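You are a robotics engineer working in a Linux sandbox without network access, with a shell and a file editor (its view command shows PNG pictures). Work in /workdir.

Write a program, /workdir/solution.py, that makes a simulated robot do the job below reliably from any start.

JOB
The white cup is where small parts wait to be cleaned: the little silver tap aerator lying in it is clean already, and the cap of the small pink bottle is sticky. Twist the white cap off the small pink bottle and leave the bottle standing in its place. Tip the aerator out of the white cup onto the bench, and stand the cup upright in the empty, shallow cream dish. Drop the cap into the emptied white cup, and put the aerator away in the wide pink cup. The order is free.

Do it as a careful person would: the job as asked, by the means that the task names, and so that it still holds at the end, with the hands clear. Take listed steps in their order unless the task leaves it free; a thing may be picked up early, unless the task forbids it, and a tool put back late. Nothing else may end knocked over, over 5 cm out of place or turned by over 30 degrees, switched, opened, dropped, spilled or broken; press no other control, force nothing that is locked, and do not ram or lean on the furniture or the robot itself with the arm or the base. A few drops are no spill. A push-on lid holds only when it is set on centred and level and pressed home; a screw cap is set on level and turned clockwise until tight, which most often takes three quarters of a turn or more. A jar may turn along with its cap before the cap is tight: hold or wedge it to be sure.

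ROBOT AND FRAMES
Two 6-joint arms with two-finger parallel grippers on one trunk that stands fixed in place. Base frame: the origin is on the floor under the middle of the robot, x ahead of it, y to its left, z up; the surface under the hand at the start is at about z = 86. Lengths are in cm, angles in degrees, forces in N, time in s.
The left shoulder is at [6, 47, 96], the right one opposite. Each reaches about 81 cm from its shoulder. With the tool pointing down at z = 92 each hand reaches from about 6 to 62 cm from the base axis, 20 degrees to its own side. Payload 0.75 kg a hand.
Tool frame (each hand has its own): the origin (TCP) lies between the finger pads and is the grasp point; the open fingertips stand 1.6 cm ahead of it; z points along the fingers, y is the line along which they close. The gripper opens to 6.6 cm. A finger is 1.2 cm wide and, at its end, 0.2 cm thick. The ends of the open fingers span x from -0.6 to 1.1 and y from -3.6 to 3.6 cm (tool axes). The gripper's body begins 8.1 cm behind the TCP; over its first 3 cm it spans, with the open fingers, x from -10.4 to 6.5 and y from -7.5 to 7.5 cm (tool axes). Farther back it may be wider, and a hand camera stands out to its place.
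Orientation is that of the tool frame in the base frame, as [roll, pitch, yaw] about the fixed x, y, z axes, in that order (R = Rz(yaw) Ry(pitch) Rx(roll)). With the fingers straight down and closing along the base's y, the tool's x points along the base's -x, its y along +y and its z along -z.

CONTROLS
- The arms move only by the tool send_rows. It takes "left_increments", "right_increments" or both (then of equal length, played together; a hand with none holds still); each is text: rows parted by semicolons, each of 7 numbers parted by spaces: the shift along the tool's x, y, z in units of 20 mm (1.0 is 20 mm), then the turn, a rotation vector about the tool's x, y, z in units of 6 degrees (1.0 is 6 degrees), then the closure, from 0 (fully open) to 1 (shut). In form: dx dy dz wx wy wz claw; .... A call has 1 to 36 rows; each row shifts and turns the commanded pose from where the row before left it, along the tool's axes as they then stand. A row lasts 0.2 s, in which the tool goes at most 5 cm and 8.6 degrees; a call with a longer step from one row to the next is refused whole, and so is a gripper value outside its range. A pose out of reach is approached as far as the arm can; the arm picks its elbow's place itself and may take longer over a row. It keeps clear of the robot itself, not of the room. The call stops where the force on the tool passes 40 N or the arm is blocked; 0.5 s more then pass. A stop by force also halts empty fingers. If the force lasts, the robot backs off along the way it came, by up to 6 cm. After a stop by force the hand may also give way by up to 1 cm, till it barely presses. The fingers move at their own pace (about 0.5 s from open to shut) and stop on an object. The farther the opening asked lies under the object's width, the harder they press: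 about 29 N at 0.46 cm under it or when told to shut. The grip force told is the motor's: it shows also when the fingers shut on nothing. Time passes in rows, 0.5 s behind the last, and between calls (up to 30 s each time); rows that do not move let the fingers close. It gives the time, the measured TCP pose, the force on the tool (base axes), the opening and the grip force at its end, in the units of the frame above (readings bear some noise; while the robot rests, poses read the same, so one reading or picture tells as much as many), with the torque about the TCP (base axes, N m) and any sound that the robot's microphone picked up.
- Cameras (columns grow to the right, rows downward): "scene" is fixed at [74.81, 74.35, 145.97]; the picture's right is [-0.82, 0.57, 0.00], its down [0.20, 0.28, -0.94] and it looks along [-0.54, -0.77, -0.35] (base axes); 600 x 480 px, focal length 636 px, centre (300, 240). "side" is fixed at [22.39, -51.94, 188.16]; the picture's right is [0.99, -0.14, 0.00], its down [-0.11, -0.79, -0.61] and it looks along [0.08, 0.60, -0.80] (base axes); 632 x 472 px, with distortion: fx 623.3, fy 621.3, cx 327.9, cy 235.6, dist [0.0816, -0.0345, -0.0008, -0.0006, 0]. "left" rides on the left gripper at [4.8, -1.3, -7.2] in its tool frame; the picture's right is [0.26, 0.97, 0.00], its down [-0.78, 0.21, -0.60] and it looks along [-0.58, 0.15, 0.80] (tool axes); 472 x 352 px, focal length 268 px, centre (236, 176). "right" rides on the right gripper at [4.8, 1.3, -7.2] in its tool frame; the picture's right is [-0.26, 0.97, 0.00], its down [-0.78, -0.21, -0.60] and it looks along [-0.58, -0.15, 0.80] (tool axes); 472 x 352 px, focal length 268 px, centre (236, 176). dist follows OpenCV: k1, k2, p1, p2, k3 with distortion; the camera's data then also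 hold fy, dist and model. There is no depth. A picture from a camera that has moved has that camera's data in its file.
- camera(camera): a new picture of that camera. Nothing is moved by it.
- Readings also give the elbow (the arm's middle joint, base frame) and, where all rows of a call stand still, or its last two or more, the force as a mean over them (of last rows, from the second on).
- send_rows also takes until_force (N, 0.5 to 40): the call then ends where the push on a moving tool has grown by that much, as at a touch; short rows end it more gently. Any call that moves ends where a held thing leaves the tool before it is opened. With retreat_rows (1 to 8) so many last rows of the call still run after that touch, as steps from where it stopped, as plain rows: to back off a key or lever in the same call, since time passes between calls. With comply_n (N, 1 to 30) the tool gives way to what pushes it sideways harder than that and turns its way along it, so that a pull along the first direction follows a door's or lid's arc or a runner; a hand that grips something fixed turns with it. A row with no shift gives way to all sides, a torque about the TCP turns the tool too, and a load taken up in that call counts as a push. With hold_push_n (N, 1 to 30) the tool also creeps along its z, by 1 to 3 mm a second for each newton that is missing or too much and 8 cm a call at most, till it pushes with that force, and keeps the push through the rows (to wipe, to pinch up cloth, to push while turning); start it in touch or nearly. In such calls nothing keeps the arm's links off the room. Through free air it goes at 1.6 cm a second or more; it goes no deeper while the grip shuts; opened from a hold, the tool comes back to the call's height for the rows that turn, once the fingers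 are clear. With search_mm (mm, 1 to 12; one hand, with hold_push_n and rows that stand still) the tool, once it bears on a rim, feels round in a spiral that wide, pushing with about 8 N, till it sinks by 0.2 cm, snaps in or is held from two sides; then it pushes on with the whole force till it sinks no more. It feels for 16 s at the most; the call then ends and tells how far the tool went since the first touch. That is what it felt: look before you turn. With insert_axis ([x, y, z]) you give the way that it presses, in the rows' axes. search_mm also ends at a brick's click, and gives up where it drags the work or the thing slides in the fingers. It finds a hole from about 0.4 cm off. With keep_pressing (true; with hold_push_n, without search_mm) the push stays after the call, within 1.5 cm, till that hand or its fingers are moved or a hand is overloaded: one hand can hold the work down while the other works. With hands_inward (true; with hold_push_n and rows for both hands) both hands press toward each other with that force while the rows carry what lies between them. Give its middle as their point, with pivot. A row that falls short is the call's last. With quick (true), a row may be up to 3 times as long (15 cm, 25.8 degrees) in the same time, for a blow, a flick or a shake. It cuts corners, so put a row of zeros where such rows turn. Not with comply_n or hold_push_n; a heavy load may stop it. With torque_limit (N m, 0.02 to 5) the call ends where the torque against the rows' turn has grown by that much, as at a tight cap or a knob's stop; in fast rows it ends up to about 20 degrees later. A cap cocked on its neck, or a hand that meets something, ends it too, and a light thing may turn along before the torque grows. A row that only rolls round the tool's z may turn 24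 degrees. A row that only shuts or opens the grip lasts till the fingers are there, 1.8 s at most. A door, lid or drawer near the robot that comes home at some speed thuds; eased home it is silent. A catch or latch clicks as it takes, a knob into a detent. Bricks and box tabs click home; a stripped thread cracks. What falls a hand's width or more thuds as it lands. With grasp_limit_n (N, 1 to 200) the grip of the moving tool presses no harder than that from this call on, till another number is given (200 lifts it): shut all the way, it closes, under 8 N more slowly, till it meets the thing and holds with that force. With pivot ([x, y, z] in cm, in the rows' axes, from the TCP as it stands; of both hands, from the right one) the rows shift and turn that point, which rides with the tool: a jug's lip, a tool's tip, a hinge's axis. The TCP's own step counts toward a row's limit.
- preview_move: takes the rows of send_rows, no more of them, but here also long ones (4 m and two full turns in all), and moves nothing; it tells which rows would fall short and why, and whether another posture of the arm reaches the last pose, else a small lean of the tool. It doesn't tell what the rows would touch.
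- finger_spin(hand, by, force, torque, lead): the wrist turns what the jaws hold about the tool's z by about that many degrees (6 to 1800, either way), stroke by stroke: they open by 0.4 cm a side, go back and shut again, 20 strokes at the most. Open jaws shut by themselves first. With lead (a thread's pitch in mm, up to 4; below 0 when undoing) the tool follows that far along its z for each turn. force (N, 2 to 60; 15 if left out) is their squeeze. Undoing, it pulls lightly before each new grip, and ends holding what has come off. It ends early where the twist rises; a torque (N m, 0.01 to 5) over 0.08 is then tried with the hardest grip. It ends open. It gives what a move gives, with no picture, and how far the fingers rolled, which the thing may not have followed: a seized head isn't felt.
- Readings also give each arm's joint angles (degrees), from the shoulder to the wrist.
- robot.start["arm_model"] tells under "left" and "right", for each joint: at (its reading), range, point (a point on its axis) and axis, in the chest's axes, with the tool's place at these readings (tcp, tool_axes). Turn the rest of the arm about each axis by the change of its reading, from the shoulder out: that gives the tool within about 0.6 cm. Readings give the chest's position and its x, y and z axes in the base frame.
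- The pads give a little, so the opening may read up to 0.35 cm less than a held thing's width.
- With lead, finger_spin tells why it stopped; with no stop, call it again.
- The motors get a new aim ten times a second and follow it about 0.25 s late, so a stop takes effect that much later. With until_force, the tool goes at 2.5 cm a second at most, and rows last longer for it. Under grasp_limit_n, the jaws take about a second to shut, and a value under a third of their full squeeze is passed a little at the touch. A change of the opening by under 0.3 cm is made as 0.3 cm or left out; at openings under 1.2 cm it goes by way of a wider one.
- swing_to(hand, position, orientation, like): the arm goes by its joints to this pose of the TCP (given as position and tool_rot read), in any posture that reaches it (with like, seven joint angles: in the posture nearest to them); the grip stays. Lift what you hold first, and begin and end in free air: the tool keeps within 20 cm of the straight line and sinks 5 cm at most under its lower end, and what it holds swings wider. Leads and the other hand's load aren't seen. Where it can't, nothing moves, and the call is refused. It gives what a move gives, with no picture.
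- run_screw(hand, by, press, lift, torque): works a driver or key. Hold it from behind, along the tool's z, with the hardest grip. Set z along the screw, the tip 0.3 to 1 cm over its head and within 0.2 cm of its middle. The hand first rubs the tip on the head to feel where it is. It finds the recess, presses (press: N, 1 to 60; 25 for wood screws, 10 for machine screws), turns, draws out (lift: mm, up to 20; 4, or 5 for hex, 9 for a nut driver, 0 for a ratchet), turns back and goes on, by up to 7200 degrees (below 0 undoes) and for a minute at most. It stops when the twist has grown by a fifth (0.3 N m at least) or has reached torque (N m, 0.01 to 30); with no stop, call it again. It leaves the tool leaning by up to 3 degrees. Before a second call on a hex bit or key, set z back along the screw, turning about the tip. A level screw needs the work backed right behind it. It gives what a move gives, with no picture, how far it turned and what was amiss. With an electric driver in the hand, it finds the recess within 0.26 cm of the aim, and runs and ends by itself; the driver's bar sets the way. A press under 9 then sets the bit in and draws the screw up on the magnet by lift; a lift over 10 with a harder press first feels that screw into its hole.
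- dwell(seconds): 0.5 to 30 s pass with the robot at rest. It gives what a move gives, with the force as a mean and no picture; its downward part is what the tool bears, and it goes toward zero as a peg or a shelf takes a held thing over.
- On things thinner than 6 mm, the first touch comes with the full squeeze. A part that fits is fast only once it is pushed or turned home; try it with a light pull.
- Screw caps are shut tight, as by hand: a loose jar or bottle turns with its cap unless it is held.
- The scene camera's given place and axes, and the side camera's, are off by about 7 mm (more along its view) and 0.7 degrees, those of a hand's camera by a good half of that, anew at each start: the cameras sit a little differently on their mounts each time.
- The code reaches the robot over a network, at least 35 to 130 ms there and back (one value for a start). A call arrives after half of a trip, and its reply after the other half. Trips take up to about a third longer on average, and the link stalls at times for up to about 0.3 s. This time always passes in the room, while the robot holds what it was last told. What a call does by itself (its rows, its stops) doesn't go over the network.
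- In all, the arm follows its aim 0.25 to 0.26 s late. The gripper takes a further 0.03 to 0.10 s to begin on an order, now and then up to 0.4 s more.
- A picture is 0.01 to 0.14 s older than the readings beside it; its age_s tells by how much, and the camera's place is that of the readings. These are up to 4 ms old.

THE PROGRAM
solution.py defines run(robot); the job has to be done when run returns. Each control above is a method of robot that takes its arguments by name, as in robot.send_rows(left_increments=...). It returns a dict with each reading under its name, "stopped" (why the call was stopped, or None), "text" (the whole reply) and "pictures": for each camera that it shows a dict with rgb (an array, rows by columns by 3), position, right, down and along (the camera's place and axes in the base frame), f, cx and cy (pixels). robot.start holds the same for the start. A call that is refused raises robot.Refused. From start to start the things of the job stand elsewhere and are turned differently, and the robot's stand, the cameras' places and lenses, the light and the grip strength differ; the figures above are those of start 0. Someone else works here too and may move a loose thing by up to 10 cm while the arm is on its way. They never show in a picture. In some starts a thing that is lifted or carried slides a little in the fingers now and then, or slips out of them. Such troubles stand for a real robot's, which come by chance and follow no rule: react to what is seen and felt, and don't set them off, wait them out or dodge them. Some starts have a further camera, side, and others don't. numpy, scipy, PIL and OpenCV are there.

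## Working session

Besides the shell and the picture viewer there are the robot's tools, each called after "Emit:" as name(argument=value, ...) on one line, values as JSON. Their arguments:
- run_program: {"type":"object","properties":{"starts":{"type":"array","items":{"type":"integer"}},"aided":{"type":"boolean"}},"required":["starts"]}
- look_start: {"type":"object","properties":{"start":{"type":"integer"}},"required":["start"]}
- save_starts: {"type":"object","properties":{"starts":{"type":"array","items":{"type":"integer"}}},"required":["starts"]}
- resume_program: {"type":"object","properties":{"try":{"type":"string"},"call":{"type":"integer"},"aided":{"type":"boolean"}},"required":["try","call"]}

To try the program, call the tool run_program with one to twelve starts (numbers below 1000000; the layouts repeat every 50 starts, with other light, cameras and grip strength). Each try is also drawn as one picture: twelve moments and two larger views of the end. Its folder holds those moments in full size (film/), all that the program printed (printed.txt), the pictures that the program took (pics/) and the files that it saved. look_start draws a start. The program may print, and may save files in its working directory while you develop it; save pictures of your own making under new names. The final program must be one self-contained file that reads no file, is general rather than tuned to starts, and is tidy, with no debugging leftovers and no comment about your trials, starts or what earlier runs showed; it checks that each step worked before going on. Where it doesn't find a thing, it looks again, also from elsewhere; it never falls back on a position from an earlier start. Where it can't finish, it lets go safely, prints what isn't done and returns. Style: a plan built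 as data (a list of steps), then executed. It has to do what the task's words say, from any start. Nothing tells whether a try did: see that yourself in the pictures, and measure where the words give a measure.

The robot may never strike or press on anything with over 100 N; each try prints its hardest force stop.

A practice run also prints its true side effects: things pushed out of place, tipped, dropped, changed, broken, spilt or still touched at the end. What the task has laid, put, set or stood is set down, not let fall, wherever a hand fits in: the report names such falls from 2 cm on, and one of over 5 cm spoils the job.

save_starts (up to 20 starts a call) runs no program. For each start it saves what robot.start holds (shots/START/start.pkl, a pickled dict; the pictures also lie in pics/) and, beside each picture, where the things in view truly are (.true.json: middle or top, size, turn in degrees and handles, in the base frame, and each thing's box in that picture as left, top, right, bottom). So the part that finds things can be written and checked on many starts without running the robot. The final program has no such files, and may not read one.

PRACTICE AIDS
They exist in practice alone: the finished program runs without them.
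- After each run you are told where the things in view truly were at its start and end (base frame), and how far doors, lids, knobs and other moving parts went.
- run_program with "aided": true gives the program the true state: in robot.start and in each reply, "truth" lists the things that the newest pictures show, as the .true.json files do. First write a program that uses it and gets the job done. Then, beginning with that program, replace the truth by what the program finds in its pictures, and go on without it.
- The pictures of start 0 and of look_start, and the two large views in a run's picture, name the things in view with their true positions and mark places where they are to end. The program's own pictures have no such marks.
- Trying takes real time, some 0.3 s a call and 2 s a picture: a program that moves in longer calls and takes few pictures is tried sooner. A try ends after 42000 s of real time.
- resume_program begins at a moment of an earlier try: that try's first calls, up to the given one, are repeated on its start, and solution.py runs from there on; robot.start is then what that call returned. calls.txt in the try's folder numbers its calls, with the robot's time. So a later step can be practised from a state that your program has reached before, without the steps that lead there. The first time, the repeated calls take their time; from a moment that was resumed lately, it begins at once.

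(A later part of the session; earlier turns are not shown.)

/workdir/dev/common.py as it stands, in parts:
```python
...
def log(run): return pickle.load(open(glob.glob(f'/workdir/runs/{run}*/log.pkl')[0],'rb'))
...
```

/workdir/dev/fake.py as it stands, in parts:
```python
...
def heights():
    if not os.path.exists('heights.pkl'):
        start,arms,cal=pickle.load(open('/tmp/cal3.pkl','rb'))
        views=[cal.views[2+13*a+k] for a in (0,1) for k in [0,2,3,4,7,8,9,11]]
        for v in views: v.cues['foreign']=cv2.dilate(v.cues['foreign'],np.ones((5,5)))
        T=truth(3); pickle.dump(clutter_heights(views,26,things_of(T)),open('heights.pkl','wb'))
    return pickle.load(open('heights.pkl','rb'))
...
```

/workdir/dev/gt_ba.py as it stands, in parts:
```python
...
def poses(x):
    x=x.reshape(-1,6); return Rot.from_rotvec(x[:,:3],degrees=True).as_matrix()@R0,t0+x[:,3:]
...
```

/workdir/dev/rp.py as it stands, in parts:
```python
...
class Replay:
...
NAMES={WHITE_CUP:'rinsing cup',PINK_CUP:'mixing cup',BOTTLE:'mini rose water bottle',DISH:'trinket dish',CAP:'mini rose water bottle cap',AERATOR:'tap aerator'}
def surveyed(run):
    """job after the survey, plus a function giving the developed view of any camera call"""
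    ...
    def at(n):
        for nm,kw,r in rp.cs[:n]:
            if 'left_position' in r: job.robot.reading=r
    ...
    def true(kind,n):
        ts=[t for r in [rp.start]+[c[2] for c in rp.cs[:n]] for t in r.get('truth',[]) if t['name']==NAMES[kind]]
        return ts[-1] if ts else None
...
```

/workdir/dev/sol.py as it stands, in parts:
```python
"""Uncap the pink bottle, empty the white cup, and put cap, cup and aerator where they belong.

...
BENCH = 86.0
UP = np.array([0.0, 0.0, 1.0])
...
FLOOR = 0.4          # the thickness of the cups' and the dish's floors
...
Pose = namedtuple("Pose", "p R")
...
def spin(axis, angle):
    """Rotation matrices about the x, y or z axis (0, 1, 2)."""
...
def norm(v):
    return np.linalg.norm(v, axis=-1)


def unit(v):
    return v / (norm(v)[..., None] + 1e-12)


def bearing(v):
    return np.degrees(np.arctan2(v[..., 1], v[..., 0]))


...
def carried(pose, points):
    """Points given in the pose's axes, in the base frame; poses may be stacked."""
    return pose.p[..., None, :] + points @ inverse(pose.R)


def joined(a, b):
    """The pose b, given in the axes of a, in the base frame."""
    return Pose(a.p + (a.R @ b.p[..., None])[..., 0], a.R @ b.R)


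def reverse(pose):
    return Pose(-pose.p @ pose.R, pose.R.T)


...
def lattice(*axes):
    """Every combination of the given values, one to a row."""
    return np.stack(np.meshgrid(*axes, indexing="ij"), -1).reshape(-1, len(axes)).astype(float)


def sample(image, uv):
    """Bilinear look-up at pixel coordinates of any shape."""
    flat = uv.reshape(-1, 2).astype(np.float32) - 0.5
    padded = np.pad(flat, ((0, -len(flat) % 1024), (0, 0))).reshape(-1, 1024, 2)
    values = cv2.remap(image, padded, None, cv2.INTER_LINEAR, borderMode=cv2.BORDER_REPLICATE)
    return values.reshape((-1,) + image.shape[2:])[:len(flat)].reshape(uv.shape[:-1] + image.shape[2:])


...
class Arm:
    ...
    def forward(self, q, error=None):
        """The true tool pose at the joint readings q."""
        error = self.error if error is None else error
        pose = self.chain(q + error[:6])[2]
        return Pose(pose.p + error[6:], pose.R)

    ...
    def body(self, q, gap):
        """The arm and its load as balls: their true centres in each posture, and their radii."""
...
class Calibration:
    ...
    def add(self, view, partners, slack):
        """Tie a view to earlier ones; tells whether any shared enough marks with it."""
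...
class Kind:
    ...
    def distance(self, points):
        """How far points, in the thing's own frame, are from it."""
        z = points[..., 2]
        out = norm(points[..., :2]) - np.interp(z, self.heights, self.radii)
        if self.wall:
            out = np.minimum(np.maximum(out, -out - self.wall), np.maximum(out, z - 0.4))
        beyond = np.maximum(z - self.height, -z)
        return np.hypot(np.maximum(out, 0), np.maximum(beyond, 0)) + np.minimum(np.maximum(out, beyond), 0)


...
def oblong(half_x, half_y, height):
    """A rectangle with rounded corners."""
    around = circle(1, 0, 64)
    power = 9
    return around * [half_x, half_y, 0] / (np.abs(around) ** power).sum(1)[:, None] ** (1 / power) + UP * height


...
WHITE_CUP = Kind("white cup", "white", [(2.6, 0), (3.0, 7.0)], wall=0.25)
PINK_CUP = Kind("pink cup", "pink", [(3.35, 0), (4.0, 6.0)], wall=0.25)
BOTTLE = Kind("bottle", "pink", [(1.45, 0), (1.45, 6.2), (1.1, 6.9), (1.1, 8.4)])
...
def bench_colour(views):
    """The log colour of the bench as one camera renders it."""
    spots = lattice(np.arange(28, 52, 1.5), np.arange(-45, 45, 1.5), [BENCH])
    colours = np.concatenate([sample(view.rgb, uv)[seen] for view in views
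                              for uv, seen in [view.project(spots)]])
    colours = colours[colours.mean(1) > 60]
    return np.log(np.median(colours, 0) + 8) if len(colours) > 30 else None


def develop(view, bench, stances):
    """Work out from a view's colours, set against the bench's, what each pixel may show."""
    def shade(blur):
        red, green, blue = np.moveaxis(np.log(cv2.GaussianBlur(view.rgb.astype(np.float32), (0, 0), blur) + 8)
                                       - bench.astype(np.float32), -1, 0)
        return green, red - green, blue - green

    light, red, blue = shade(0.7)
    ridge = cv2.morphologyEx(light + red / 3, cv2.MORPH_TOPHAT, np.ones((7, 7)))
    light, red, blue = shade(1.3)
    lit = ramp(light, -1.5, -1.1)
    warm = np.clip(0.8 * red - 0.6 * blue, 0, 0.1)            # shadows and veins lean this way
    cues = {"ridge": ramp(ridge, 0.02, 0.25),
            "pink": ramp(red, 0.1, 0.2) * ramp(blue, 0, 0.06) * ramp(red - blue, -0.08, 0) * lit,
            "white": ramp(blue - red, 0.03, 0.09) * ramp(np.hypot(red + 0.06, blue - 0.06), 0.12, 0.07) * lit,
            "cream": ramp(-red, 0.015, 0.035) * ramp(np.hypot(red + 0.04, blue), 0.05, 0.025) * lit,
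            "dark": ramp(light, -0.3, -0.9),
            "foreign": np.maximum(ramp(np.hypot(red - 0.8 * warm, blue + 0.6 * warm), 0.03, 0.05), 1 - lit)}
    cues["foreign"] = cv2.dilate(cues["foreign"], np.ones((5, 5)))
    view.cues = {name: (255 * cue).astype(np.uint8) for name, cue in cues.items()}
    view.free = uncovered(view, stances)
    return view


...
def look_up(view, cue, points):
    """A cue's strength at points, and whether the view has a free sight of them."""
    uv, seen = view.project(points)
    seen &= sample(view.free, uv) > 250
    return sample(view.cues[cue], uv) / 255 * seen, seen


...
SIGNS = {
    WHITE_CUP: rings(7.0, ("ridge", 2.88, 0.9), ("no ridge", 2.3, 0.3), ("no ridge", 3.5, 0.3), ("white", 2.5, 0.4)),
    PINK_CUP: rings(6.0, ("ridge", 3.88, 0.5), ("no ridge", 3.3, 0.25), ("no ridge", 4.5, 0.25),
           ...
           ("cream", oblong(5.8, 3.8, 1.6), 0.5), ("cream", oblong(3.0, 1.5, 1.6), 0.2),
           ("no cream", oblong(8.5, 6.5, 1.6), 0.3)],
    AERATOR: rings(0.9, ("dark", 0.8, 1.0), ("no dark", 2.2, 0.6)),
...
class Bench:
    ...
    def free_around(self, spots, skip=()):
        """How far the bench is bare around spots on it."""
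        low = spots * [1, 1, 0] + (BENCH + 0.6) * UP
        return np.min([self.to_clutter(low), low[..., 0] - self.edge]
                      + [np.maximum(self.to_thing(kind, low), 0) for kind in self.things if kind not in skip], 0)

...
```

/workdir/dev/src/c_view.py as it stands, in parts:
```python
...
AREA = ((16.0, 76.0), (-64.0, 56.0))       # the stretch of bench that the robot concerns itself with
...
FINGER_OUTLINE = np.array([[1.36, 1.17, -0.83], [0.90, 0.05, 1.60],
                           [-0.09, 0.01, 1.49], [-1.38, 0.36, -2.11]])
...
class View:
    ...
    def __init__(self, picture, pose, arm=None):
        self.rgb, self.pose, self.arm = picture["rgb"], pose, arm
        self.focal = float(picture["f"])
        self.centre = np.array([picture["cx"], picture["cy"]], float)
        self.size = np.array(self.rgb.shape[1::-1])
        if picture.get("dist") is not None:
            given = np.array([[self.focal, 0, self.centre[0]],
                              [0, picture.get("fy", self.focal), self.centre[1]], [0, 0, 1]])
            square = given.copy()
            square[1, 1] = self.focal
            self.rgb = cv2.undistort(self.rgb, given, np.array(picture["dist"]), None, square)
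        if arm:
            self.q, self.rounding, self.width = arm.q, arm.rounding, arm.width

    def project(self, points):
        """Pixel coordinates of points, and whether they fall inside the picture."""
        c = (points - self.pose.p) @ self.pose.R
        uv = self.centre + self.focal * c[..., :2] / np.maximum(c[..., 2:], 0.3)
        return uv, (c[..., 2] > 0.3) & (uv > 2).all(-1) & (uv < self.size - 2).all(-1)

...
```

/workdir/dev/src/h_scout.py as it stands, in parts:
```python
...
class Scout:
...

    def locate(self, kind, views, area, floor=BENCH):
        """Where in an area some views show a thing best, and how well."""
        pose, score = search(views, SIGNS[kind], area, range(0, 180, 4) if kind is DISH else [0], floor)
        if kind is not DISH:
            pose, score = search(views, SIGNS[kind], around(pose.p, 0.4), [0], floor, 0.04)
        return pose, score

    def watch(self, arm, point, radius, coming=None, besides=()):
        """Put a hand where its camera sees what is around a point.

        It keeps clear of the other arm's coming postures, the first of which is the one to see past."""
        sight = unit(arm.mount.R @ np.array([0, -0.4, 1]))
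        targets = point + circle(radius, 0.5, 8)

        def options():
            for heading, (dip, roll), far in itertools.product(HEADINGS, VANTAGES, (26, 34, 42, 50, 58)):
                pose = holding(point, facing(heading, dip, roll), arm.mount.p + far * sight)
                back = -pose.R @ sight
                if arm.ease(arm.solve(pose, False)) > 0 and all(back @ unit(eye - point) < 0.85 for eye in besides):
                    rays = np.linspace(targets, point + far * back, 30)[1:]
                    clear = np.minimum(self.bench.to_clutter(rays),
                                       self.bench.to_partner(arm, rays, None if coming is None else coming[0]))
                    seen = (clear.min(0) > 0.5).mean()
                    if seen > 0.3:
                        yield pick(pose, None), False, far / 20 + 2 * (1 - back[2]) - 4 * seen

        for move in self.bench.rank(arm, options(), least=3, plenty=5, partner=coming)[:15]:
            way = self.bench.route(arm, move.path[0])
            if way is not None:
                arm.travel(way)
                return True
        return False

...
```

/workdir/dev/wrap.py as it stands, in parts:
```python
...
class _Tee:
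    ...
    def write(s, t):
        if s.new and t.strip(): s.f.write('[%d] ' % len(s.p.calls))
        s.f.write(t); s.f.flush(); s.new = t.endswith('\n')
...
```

View /workdir/view/a.png

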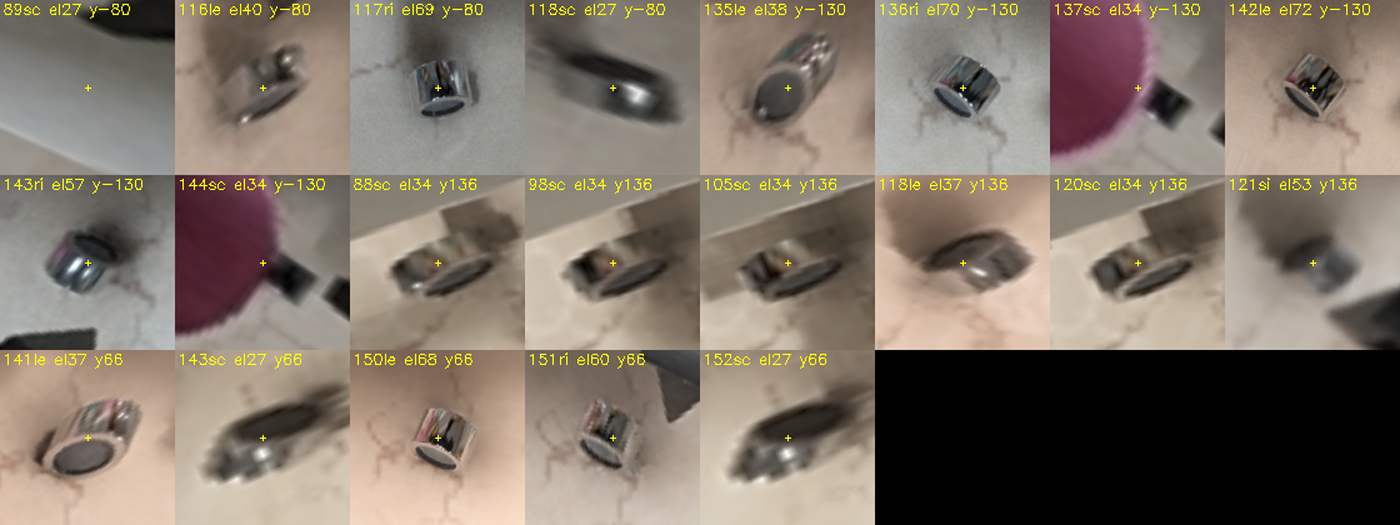

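```bash
cd /workdir/dev; cat > src/e_things.py <<'EOF'
# ----------------------------------------------------------------------------- the things

def circle(radius, height, count=48):
    return spin(2, np.arange(count) * 360 / count)[..., 0] * radius + UP * height


def oblong(half_x, half_y, height):
    """A rectangle with rounded corners."""
    around = circle(1, 0, 64)
    power = 9
    return around * [half_x, half_y, 0] / (np.abs(around) ** power).sum(1)[:, None] ** (1 / power) + UP * height


def tangents(loop):
    return unit(np.roll(loop, -1, 0) - np.roll(loop, 1, 0))


class Kind:
    """A round thing, by its outer radius at some heights.  Its own frame lies in its foot."""

    def __init__(self, name, profile, wall=0.0, small=False):
        self.name, self.wall, self.small = name, wall, small
        self.radii, self.heights = np.array(profile, float).T
        self.radius, self.height = self.radii.max(), self.heights[-1]

    def middle(self, pose):
        return pose.p + pose.R[:, 2] * self.height / 2

    def resting(self, spot, R):
        """Its pose with the given axes, standing or lying on a spot."""
        height = self.height / 2 if abs(R[2, 2]) > 0.7 else self.radii.mean()
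        return Pose(spot + height * UP - R[:, 2] * self.height / 2, R)

    def surface(self):
        """Points all over the outside."""
        z = np.linspace(0, self.height, 2 + int(self.height / 2))
        return np.concatenate([circle(r, h, 12) for r, h in zip(np.interp(z, self.heights, self.radii), z)])

    def distance(self, points):
        """How far points, in the thing's own frame, are from it."""
        z = points[..., 2]
        out = norm(points[..., :2]) - np.interp(z, self.heights, self.radii)
        if self.wall:
            out = np.minimum(np.maximum(out, -out - self.wall), np.maximum(out, z - FLOOR))
        beyond = np.maximum(z - self.height, -z)
        return np.hypot(np.maximum(out, 0), np.maximum(beyond, 0)) + np.minimum(np.maximum(out, beyond), 0)

    def outline(self, eye):
        """Points on the edges that an eye sees, and the edges' directions there."""
        points, directions = [], []
        for end, outward in ((0, -1), (-1, 1)):
            rim = circle(self.radii[end], self.heights[end], 20)
            face_on = outward * (eye[2] - self.heights[end]) > 0
            seen = face_on | (((eye - rim) * rim)[:, :2].sum(1) > 0)
            points.append(rim[seen])
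            directions.append(tangents(rim)[seen])
            if face_on and self.wall and (end or self.small):
                points.append(circle(self.radii[end] - self.wall, self.heights[end], 20)[::2])
                directions.append(tangents(rim)[::2])
        if norm(eye[:2]) > 0.3 * norm(eye) + self.radius:
            z = np.linspace(0, self.height, 4 if self.small else 8)[1:-1, None]
            for side in (1, -1):
                out = spin(2, bearing(eye) + side * np.degrees(np.arccos(self.radius / norm(eye[:2]))))[:, 0]
                points.append(out * np.interp(z, self.heights, self.radii) + z * UP)
                directions.append(np.tile(UP, (len(z), 1)))
        return np.concatenate(points), np.concatenate(directions)


class Dish(Kind):
    HALF = np.array([7.0, 5.0])

    def surface(self):
        return np.concatenate([oblong(*self.HALF, z)[::2] for z in (0, self.height)])

    def distance(self, points):
        """Only its wall counts; its floor is as good as the bench."""
        out = np.abs(points[..., :2]) - self.HALF
        wall = np.maximum(norm(np.maximum(out, 0)), -out.max(-1) - 0.7)
        return np.hypot(wall, np.maximum(points[..., 2] - self.height, 0))

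    def outline(self, eye):
        rims = [oblong(*(self.HALF - inset), self.height) for inset in (0, self.wall)]
        return np.concatenate(rims), np.concatenate([tangents(rim) for rim in rims])


WHITE_CUP = Kind("white cup", [(2.6, 0), (3.0, 7.0)], wall=0.28)
PINK_CUP = Kind("pink cup", [(3.35, 0), (4.0, 6.0)], wall=0.28)
BOTTLE = Kind("bottle", [(1.45, 0), (1.45, 6.2), (1.1, 6.9), (1.1, 8.4)])
CAP = Kind("cap", [(1.1, 0), (1.1, 1.5)], small=True)
AERATOR = Kind("aerator", [(1.18, 0), (1.18, 1.4)], wall=0.28, small=True)
DISH = Dish("dish", [(8.2, 0), (8.2, 1.6)], wall=0.28)


# ----------------------------------------------------------------------------- finding things in pictures

def ramp(value, low, high):
    return np.clip((value - low) / (high - low), 0, 1)


def bench_colour(views):
    """The log colour of the bench as one camera renders it."""
    spots = lattice(np.arange(28, 52, 1.5), np.arange(-45, 45, 1.5), [BENCH])
    colours = np.concatenate([sample(view.rgb, uv)[seen] for view in views
                              for uv, seen in [view.project(spots)]])
    colours = colours[colours.mean(1) > 60]
    return np.log(np.median(colours, 0) + 8) if len(colours) > 30 else None


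def shades(view, blur, bench=0):
    """A view's log brightness, and its red and blue tints."""
    logs = np.log(cv2.GaussianBlur(view.rgb.astype(np.float32), (0, 0), blur) + 8) - np.float32(bench)
    red, green, blue = np.moveaxis(logs, -1, 0)
    return green, red - green, blue - green


def develop(view, bench, stances):
    """Work out from a view's colours, set against the bench's, what each pixel may show."""
    light, red, blue = shades(view, 0.7, bench)
    ridge = cv2.morphologyEx(light + red / 3, cv2.MORPH_TOPHAT, np.ones((7, 7)))
    light, red, blue = shades(view, 1.3, bench)
    lit = ramp(light, -1.5, -1.1)
    warm = np.clip(0.8 * red - 0.6 * blue, 0, 0.1)            # shadows and veins lean this way
    cues = {"ridge": ramp(ridge, 0.02, 0.25),
            "pink": ramp(red, 0.1, 0.2) * ramp(blue, 0, 0.06) * ramp(red - blue, -0.08, 0) * lit,
            "white": ramp(blue - red, 0.03, 0.09) * ramp(np.hypot(red + 0.06, blue - 0.06), 0.12, 0.07) * lit,
            "cream": ramp(-red, 0.015, 0.035) * ramp(np.hypot(red + 0.04, blue), 0.05, 0.025) * lit,
            "steel": ramp(2 * np.clip(blue - red, -0.05, 0.15) - light, -0.7, 1.8),
            "foreign": np.maximum(ramp(np.hypot(red - 0.8 * warm, blue + 0.6 * warm), 0.03, 0.05), 1 - lit)}
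    cues["foreign"] = cv2.dilate(cues["foreign"], np.ones((5, 5)))
    view.cues = {name: (255 * cue).astype(np.uint8) for name, cue in cues.items()}
    view.free = uncovered(view, stances)
    return view


def uncovered(view, stances):
    """The pixels of a view that the robot and its loads don't hide.  A stance is (arm, posture, gap)."""
    free = cv2.erode(255 * view.rgb.any(-1).astype(np.uint8), np.ones((7, 7)))
    for arm, q, gap in stances:
        if arm.held:
            load = carried(joined(arm.forward(q), arm.grip), arm.held.surface())
            if ((load - view.pose.p) @ view.pose.R[:, 2]).min() > 1:
                cv2.fillConvexPoly(free, cv2.convexHull(view.project(load)[0].astype(np.int32)), 0)
        if arm is view.arm:
            for side in (1, -1):
                corners = (FINGER_OUTLINE + [0, gap / 2, 0]) * [1, side, 1]
                c, a, b, d = view.project(carried(joined(view.pose, reverse(arm.mount)), corners))[0]
                shape = np.array([a + 700 * unit(c - a), a, b, b + 700 * unit(d - b)]).astype(np.int32)
                cv2.fillPoly(free, [shape], 0)
                cv2.polylines(free, [shape], True, 0, 7)
        else:
            centres, radii = arm.body(q, gap)
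            depth = (centres - view.pose.p) @ view.pose.R[:, 2]
            for uv, radius, far in zip(view.project(centres)[0], radii, depth):
                if far > 4:
                    cv2.circle(free, tuple(map(int, uv)), int((radius + 0.5) * view.focal / far), 0, -1)
    return free


def look_up(view, cue, points):
    """A cue's strength at points, and whether the view has a free sight of them."""
    uv, seen = view.project(points)
    seen &= sample(view.free, uv) > 250
    return sample(view.cues[cue], uv) / 255 * seen, seen


def rings(height, *signs):
    return [(cue, circle(radius, height), weight) for cue, radius, weight in signs]


# What gives a thing away: a cue that is there ("no": isn't), the level points where, and a weight.
SIGNS = {
    WHITE_CUP: rings(7.0, ("ridge", 2.88, 0.9), ("no ridge", 2.3, 0.3), ("no ridge", 3.5, 0.3), ("white", 2.5, 0.4)),
    PINK_CUP: rings(6.0, ("ridge", 3.88, 0.5), ("no ridge", 3.3, 0.25), ("no ridge", 4.5, 0.25),
                    ("pink", 3.5, 0.5), ("pink", 2.0, 0.3), ("no pink", 4.8, 0.3)),
    BOTTLE: (rings(6.2, ("pink", 1.1, 0.9), ("no pink", 2.3, 0.8))
             + rings(4.5, ("pink", 1.0, 0.4), ("no pink", 2.6, 0.4))
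             + rings(8.4, ("white", 0.6, 0.3), ("no pink", 0.9, 0.3))),
    DISH: [("ridge", oblong(6.86, 4.86, 1.6), 0.7), ("no ridge", oblong(7.6, 5.6, 1.6), 0.4),
           ("cream", oblong(5.8, 3.8, 1.6), 0.5), ("cream", oblong(3.0, 1.5, 1.6), 0.2),
           ("no cream", oblong(8.5, 6.5, 1.6), 0.3)],
    AERATOR: rings(1.2, ("steel", 0.4, 0.4), ("steel", 0.9, 0.6), ("no steel", 2.1, 1.0)),
    CAP: rings(1.2, ("white", 0.3, 0.4), ("white", 0.7, 0.6), ("no white", 2.0, 1.0)),
}


def candidates(views, kind, area, allowed, count, step=0.2):
    """The spots within an area where the views show a thing's signs best: (spot, turn, strength)."""
    signs = SIGNS[kind]
    border = int(max(norm(points[:, :2]).max() for _, points, _ in signs) / step) + 2
    xs, ys = (np.arange(low - border * step, high + border * step, step) for low, high in area)
    ground = lattice(xs, ys, [BENCH]).reshape(len(xs), len(ys), 3)
    layers = {}
    for cue, z in {(cue.removeprefix("no "), points[0, 2]) for cue, points, _ in signs}:
        total, seen = np.zeros((2,) + ground.shape[:2], np.float32)
        for view in views:
            strength, free = look_up(view, cue, ground + z * UP)
            steep = ramp(unit(view.pose.p - ground)[..., 2], 0.2, 0.45)
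            total += strength * steep
            seen += free * steep
        layers[cue, z] = total / np.maximum(seen, 1)
        layers["no " + cue, z] = (seen - total) / np.maximum(seen, 1) - 1
    full = sum(weight for cue, _, weight in signs if not cue.startswith("no "))
    turns = range(0, 180, 4) if kind is DISH else [0]
    scores = np.zeros((len(turns),) + ground.shape[:2], np.float32)
    for (k, turn), (cue, points, weight) in itertools.product(enumerate(turns), signs):
        kernel = np.zeros((2 * border + 1,) * 2, np.float32)
        cells = np.round(points @ spin(2, turn).T / step).astype(int) + border
        np.add.at(kernel, (cells[:, 0], cells[:, 1]), weight / full / len(points))
        scores[k] += cv2.filter2D(layers[cue, points[0, 2]], -1, kernel)
    scores, ground = scores[:, border:-border, border:-border], ground[border:-border, border:-border]
    best = np.where(allowed(ground), scores.max(0), -np.inf)
    peaks = sorted(map(tuple, np.argwhere((best == ndimage.maximum_filter(best, 13)) & (best > 0.03))),
                   key=lambda cell: -best[cell])
    return [(ground[cell], turns[scores[(slice(None), *cell)].argmax()], best[cell]) for cell in peaks[:count]]


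def edges(view, point):
    """A view's edges at the scale of what is near a point: direction as a doubled angle, and where it sees."""
    blur = round(max(0.8, 0.1 * view.focal / norm(point - view.pose.p)), 1)
    if blur not in view.edges:
        slopes = [weight * (cv2.Sobel(shade, -1, 1, 0) + 1j * cv2.Sobel(shade, -1, 0, 1)) * 0.31 * np.hypot(blur, 0.8)
                  for shade, weight in zip(shades(view, blur), (1, 2, 2))]
        strength = np.sqrt(sum(np.abs(slope) ** 2 for slope in slopes)) + 1e-6
        turn = sum(slope ** 2 for slope in slopes) / strength / (strength + 0.12)
        view.edges[blur] = (np.dstack([turn.real, turn.imag, np.ones_like(strength)])
                            * (view.free[..., None] / 255)).astype(np.float32)
    return view.edges[blur]


def fit(views, kind, poses, reach):
    """Of some poses, shifted level within reach, the one whose outline the views show best, and how well."""
    def best_shift(pose, step, reach):
        span = np.arange(-reach, reach + 0.01, step)
        shifts = lattice(span, span, [0])
        total, count = np.zeros((2, len(shifts)))
        for view in views:
            points, directions = kind.outline((view.pose.p - pose.p) @ pose.R)
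            here, ahead = (view.project(carried(pose, points + way * directions))[0] for way in (0, 0.05))
            turn = -(unit(ahead - here) @ [1, 1j]) ** 2
            uv, inside = view.project(carried(pose, points) + shifts[:, None])
            found = sample(edges(view, poses[0].p), uv) * inside[..., None] / len(points)
            total += found[..., 0] @ turn.real + found[..., 1] @ turn.imag
            count += found[..., 2].sum(1)
        scores = total / (count + 0.25)
        return Pose(pose.p + shifts[scores.argmax()], pose.R), scores.max()

    pose, _ = max((best_shift(pose, 0.15, reach) for pose in poses), key=lambda found: found[1])
    return best_shift(pose, 0.04, 0.12)


def around(point, reach):
    return [(c - reach, c + reach) for c in point[:2]]


EOF
python3 - <<'EOF'
s=open('src/c_view.py').read()
s=s.replace("        self.size = np.array(self.rgb.shape[1::-1])\n","        self.size = np.array(self.rgb.shape[1::-1])\n        self.edges = {}\n")
open('src/c_view.py','w').write(s)
s=open('src/h_scout.py').read()
a=s.index("    def locate("); b=s.index("    def watch(")
s=s[:a]+'''    def locate(self, kind, views, area, floor=BENCH):
        spot, turn, score = candidates(views, kind, area, lambda g: True, 1)[0]
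        return Pose(spot, spin(2, turn)), score

'''+s[b:]
open('src/h_scout.py','w').write(s)
EOF
cat > t17.py <<'EOF'
from rp import *
import time
def stances(kind,spot,turn):
    if kind is DISH: return [Pose(spot,spin(2,turn+d)) for d in (-4,-2,0,2,4)]
    Rs=[np.eye(3)]+([spin(2,a)@spin(1,90) for a in range(0,180,15)] if kind.small else [])
    return [kind.resting(spot,R) for R in Rs]
def rate(job,kind,views,T,area,n=4):
    out=[]; c=np.array(T['centre']); fl=round(T['foot_top_z'][0],1) if not kind.small else 86
    allowed=(lambda g: job.bench.free_around(g,skip=[k for k in job.things if k.small or k is WHITE_CUP])>0.3) if kind.small else (lambda g: True)
    for spot,turn,st in candidates(views,kind,area,allowed,n):
        spot=spot*[1,1,0]+fl*UP
        seen=[v for v in views if look_up(v,'ridge',spot+kind.surface())[1].mean()>0.2]
        pose,sc=fit(seen,kind,stances(kind,spot,turn),0.75)
        out.append((norm((kind.middle(pose)-c)[:2]),st,sc,abs(pose.R[2,2])<.5,len(seen)))
    good=[o for o in out if o[0]<1]; bad=[o for o in out if o[0]>=1]
    return ('err %.2f st %.2f fit %.2f lying %d nv %d'%good[0] if good else 'MISSED')+(' | false st %.2f fit %.2f'%max(bad,key=lambda o:o[2]+o[1])[1:3] if bad else '')
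for run in sys.argv[1:]:
    job,view=surveyed(run); print('---',run); t=time.time()
    for kind in (WHITE_CUP,PINK_CUP,BOTTLE,DISH): print('survey',kind.name,rate(job,kind,job.scout.eyes.survey,job.true(kind,job.after),AREA))
    print(time.time()-t)
    txt=open(f'../runs/{run}/out.txt').read()
    for g in job.groups:
        line=[l for l in txt.split('\n') if l.startswith('[%d]   locate'%g[-1])]
        if not line: continue
        kind=[k for k in NAMES if ' locate '+k.name in line[0]][0]; T=job.true(kind,g[-1]); views=[view(n) for n in g]
        print(g[-1],kind.name,T['tilt'],rate(job,kind,views,T,around(T['centre'],12),6))
EOF
python3 t17.py 009_start0 > /tmp/a.txt & python3 t17.py 009_start4 009_start3 > /tmp/b.txt; wait; cat /tmp/a.txt /tmp/b.txt
```

```text
--- 009_start0
survey white cup err 0.13 st 0.67 fit 0.56 lying 0 nv 8 | false st 0.33 fit 0.17
survey pink cup err 0.06 st 0.62 fit 0.73 lying 0 nv 15 | false st 0.11 fit 0.12
survey bottle err 0.10 st 0.56 fit 0.58 lying 0 nv 13 | false st 0.24 fit 0.15
survey dish err 0.29 st 0.58 fit 0.49 lying 0 nv 15 | false st 0.14 fit 0.41
6.273853302001953
68 white cup 0 err 0.09 st 0.78 fit 0.55 lying 0 nv 3 | false st 0.26 fit 0.07
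89 aerator 90 err 0.14 st 0.03 fit 0.25 lying 1 nv 2 | false st 0.10 fit 0.17
98 dish 0 err 0.14 st 0.25 fit 0.28 lying 0 nv 3 | false st 0.21 fit 0.18
105 white cup 0 err 0.07 st 0.58 fit 0.54 lying 0 nv 3 | false st 0.09 fit 0.16
118 aerator 90 err 0.12 st 0.23 fit 0.35 lying 1 nv 3 | false st 0.09 fit 0.23
138 aerator 90 err 0.11 st 0.23 fit 0.30 lying 1 nv 4 | false st 0.15 fit 0.24
145 aerator 90 err 0.06 st 0.28 fit 0.27 lying 1 nv 4 | false st 0.18 fit 0.26
161 pink cup 0 err 0.10 st 0.39 fit 0.64 lying 0 nv 4 | false st 0.24 fit 0.22
171 pink cup 0 err 0.07 st 0.34 fit 0.65 lying 0 nv 4 | false st 0.13 fit 0.16
183 bottle 0 err 0.06 st 0.59 fit 0.51 lying 0 nv 3 | false st 0.25 fit 0.20
201 bottle 1 err 0.11 st 0.33 fit 0.54 lying 0 nv 3 | false st 0.28 fit 0.15
212 bottle 1 MISSED | false st 0.31 fit 0.15
--- 009_start4
survey white cup err 0.22 st 0.58 fit 0.56 lying 0 nv 15 | false st 0.33 fit 0.10
survey pink cup err 0.16 st 0.63 fit 0.74 lying 0 nv 15 | false st 0.10 fit 0.09
survey bottle err 0.22 st 0.52 fit 0.54 lying 0 nv 14 | false st 0.26 fit 0.09
survey dish err 0.45 st 0.50 fit 0.45 lying 0 nv 13 | false st 0.13 fit 0.41
6.186936140060425
68 white cup 0 err 0.31 st 0.71 fit 0.50 lying 0 nv 2 | false st 0.18 fit 0.10
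89 aerator 90 err 0.67 st 0.14 fit 0.35 lying 1 nv 2 | false st 0.14 fit 0.29
99 dish 0 err 0.41 st 0.23 fit 0.37 lying 0 nv 3 | false st 0.17 fit 0.22
106 white cup 0 err 0.32 st 0.48 fit 0.52 lying 0 nv 3 | false st 0.23 fit 0.05
121 aerator 90 err 0.38 st 0.19 fit 0.46 lying 1 nv 4 | false st 0.14 fit 0.17
144 aerator 90 err 0.18 st 0.24 fit 0.46 lying 1 nv 4 | false st 0.11 fit 0.23
153 aerator 90 err 0.09 st 0.22 fit 0.40 lying 1 nv 3 | false st 0.10 fit 0.21
174 pink cup 0 err 0.19 st 0.37 fit 0.65 lying 0 nv 4 | false st 0.15 fit 0.07
184 pink cup 0 err 0.22 st 0.37 fit 0.67 lying 0 nv 4 | false st 0.19 fit 0.14
197 bottle 0 err 0.15 st 0.55 fit 0.50 lying 0 nv 3 | false st 0.31 fit 0.19
206 bottle 0 MISSED | false st 0.32 fit 0.17
--- 009_start3
survey white cup err 0.22 st 0.72 fit 0.57 lying 0 nv 10 | false st 0.33 fit 0.18
survey pink cup err 0.15 st 0.61 fit 0.75 lying 0 nv 15 | false st 0.09 fit 0.11
survey bottle err 0.19 st 0.55 fit 0.54 lying 0 nv 14 | false st 0.26 fit 0.09
survey dish err 0.15 st 0.50 fit 0.51 lying 0 nv 15 | false st 0.13 fit 0.41
5.66649055480957
65 white cup 0 err 0.20 st 0.75 fit 0.52 lying 0 nv 3 | false st 0.32 fit 0.11
88 aerator 180 err 0.12 st 0.18 fit 0.44 lying 0 nv 2 | false st 0.11 fit 0.11
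97 dish 0 err 0.26 st 0.24 fit 0.34 lying 0 nv 3 | false st 0.18 fit 0.21
104 white cup 0 err 0.15 st 0.53 fit 0.53 lying 0 nv 3 | false st 0.22 fit 0.15
118 aerator 180 err 0.09 st 0.31 fit 0.52 lying 0 nv 3 | false st 0.09 fit 0.19
137 aerator 180 err 0.16 st 0.24 fit 0.49 lying 0 nv 4 | false st 0.13 fit 0.22
149 aerator 180 err 0.12 st 0.32 fit 0.58 lying 0 nv 4 | false st 0.11 fit 0.28
162 pink cup 0 err 0.12 st 0.38 fit 0.65 lying 0 nv 4 | false st 0.21 fit -0.01
172 pink cup 1 err 0.11 st 0.23 fit 0.63 lying 0 nv 4 | false st 0.21 fit 0.28
188 bottle 11 err 0.73 st 0.32 fit 0.24 lying 0 nv 3 | false st 0.29 fit 0.04
199 bottle 91 MISSED | false st 0.23 fit 0.11
206 bottle 91 MISSED | false st 0.17 fit 0.14
215 bottle 91 MISSED | false st 0.24 fit 0.08
```

```bash
cd /workdir; ls dev dev/src; wc -l dev/src/*
```

```text
dev:
ba.pkl
base0.py
build.sh
common.py
e1.py
e2.py
e3.py
e4.py
e5.py
e6.py
e7.py
e8.py
fake.py
finger.pkl
finger.py
fric.py
fric2.py
gt.py
gt_ba.py
heights.pkl
hull.pkl
jerr.pkl
jerr.py
jfit.py
kin0.py
lib0.py
list.py
off.py
rp.py
sol.py
src
t1.py
t10.py
t11.py
t12.py
t13.py
t14.py
t15.py
t16.py
t17.py
t2.py
t3.py
t4.py
t5.py
t6.py
t7.py
t8.py
t9.py
tr.py
wrap.py

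dev/src:
a_head.py
b_arm.py
c_view.py
d_calib.py
e_things.py
f_bench.py
g_eyes.py
h_scout.py
i_job.py
  140 dev/src/a_head.py
  283 dev/src/b_arm.py
   82 dev/src/c_view.py
  149 dev/src/d_calib.py
  254 dev/src/e_things.py
  142 dev/src/f_bench.py
   68 dev/src/g_eyes.py
   63 dev/src/h_scout.py
  298 dev/src/i_job.py
 1479 total
```

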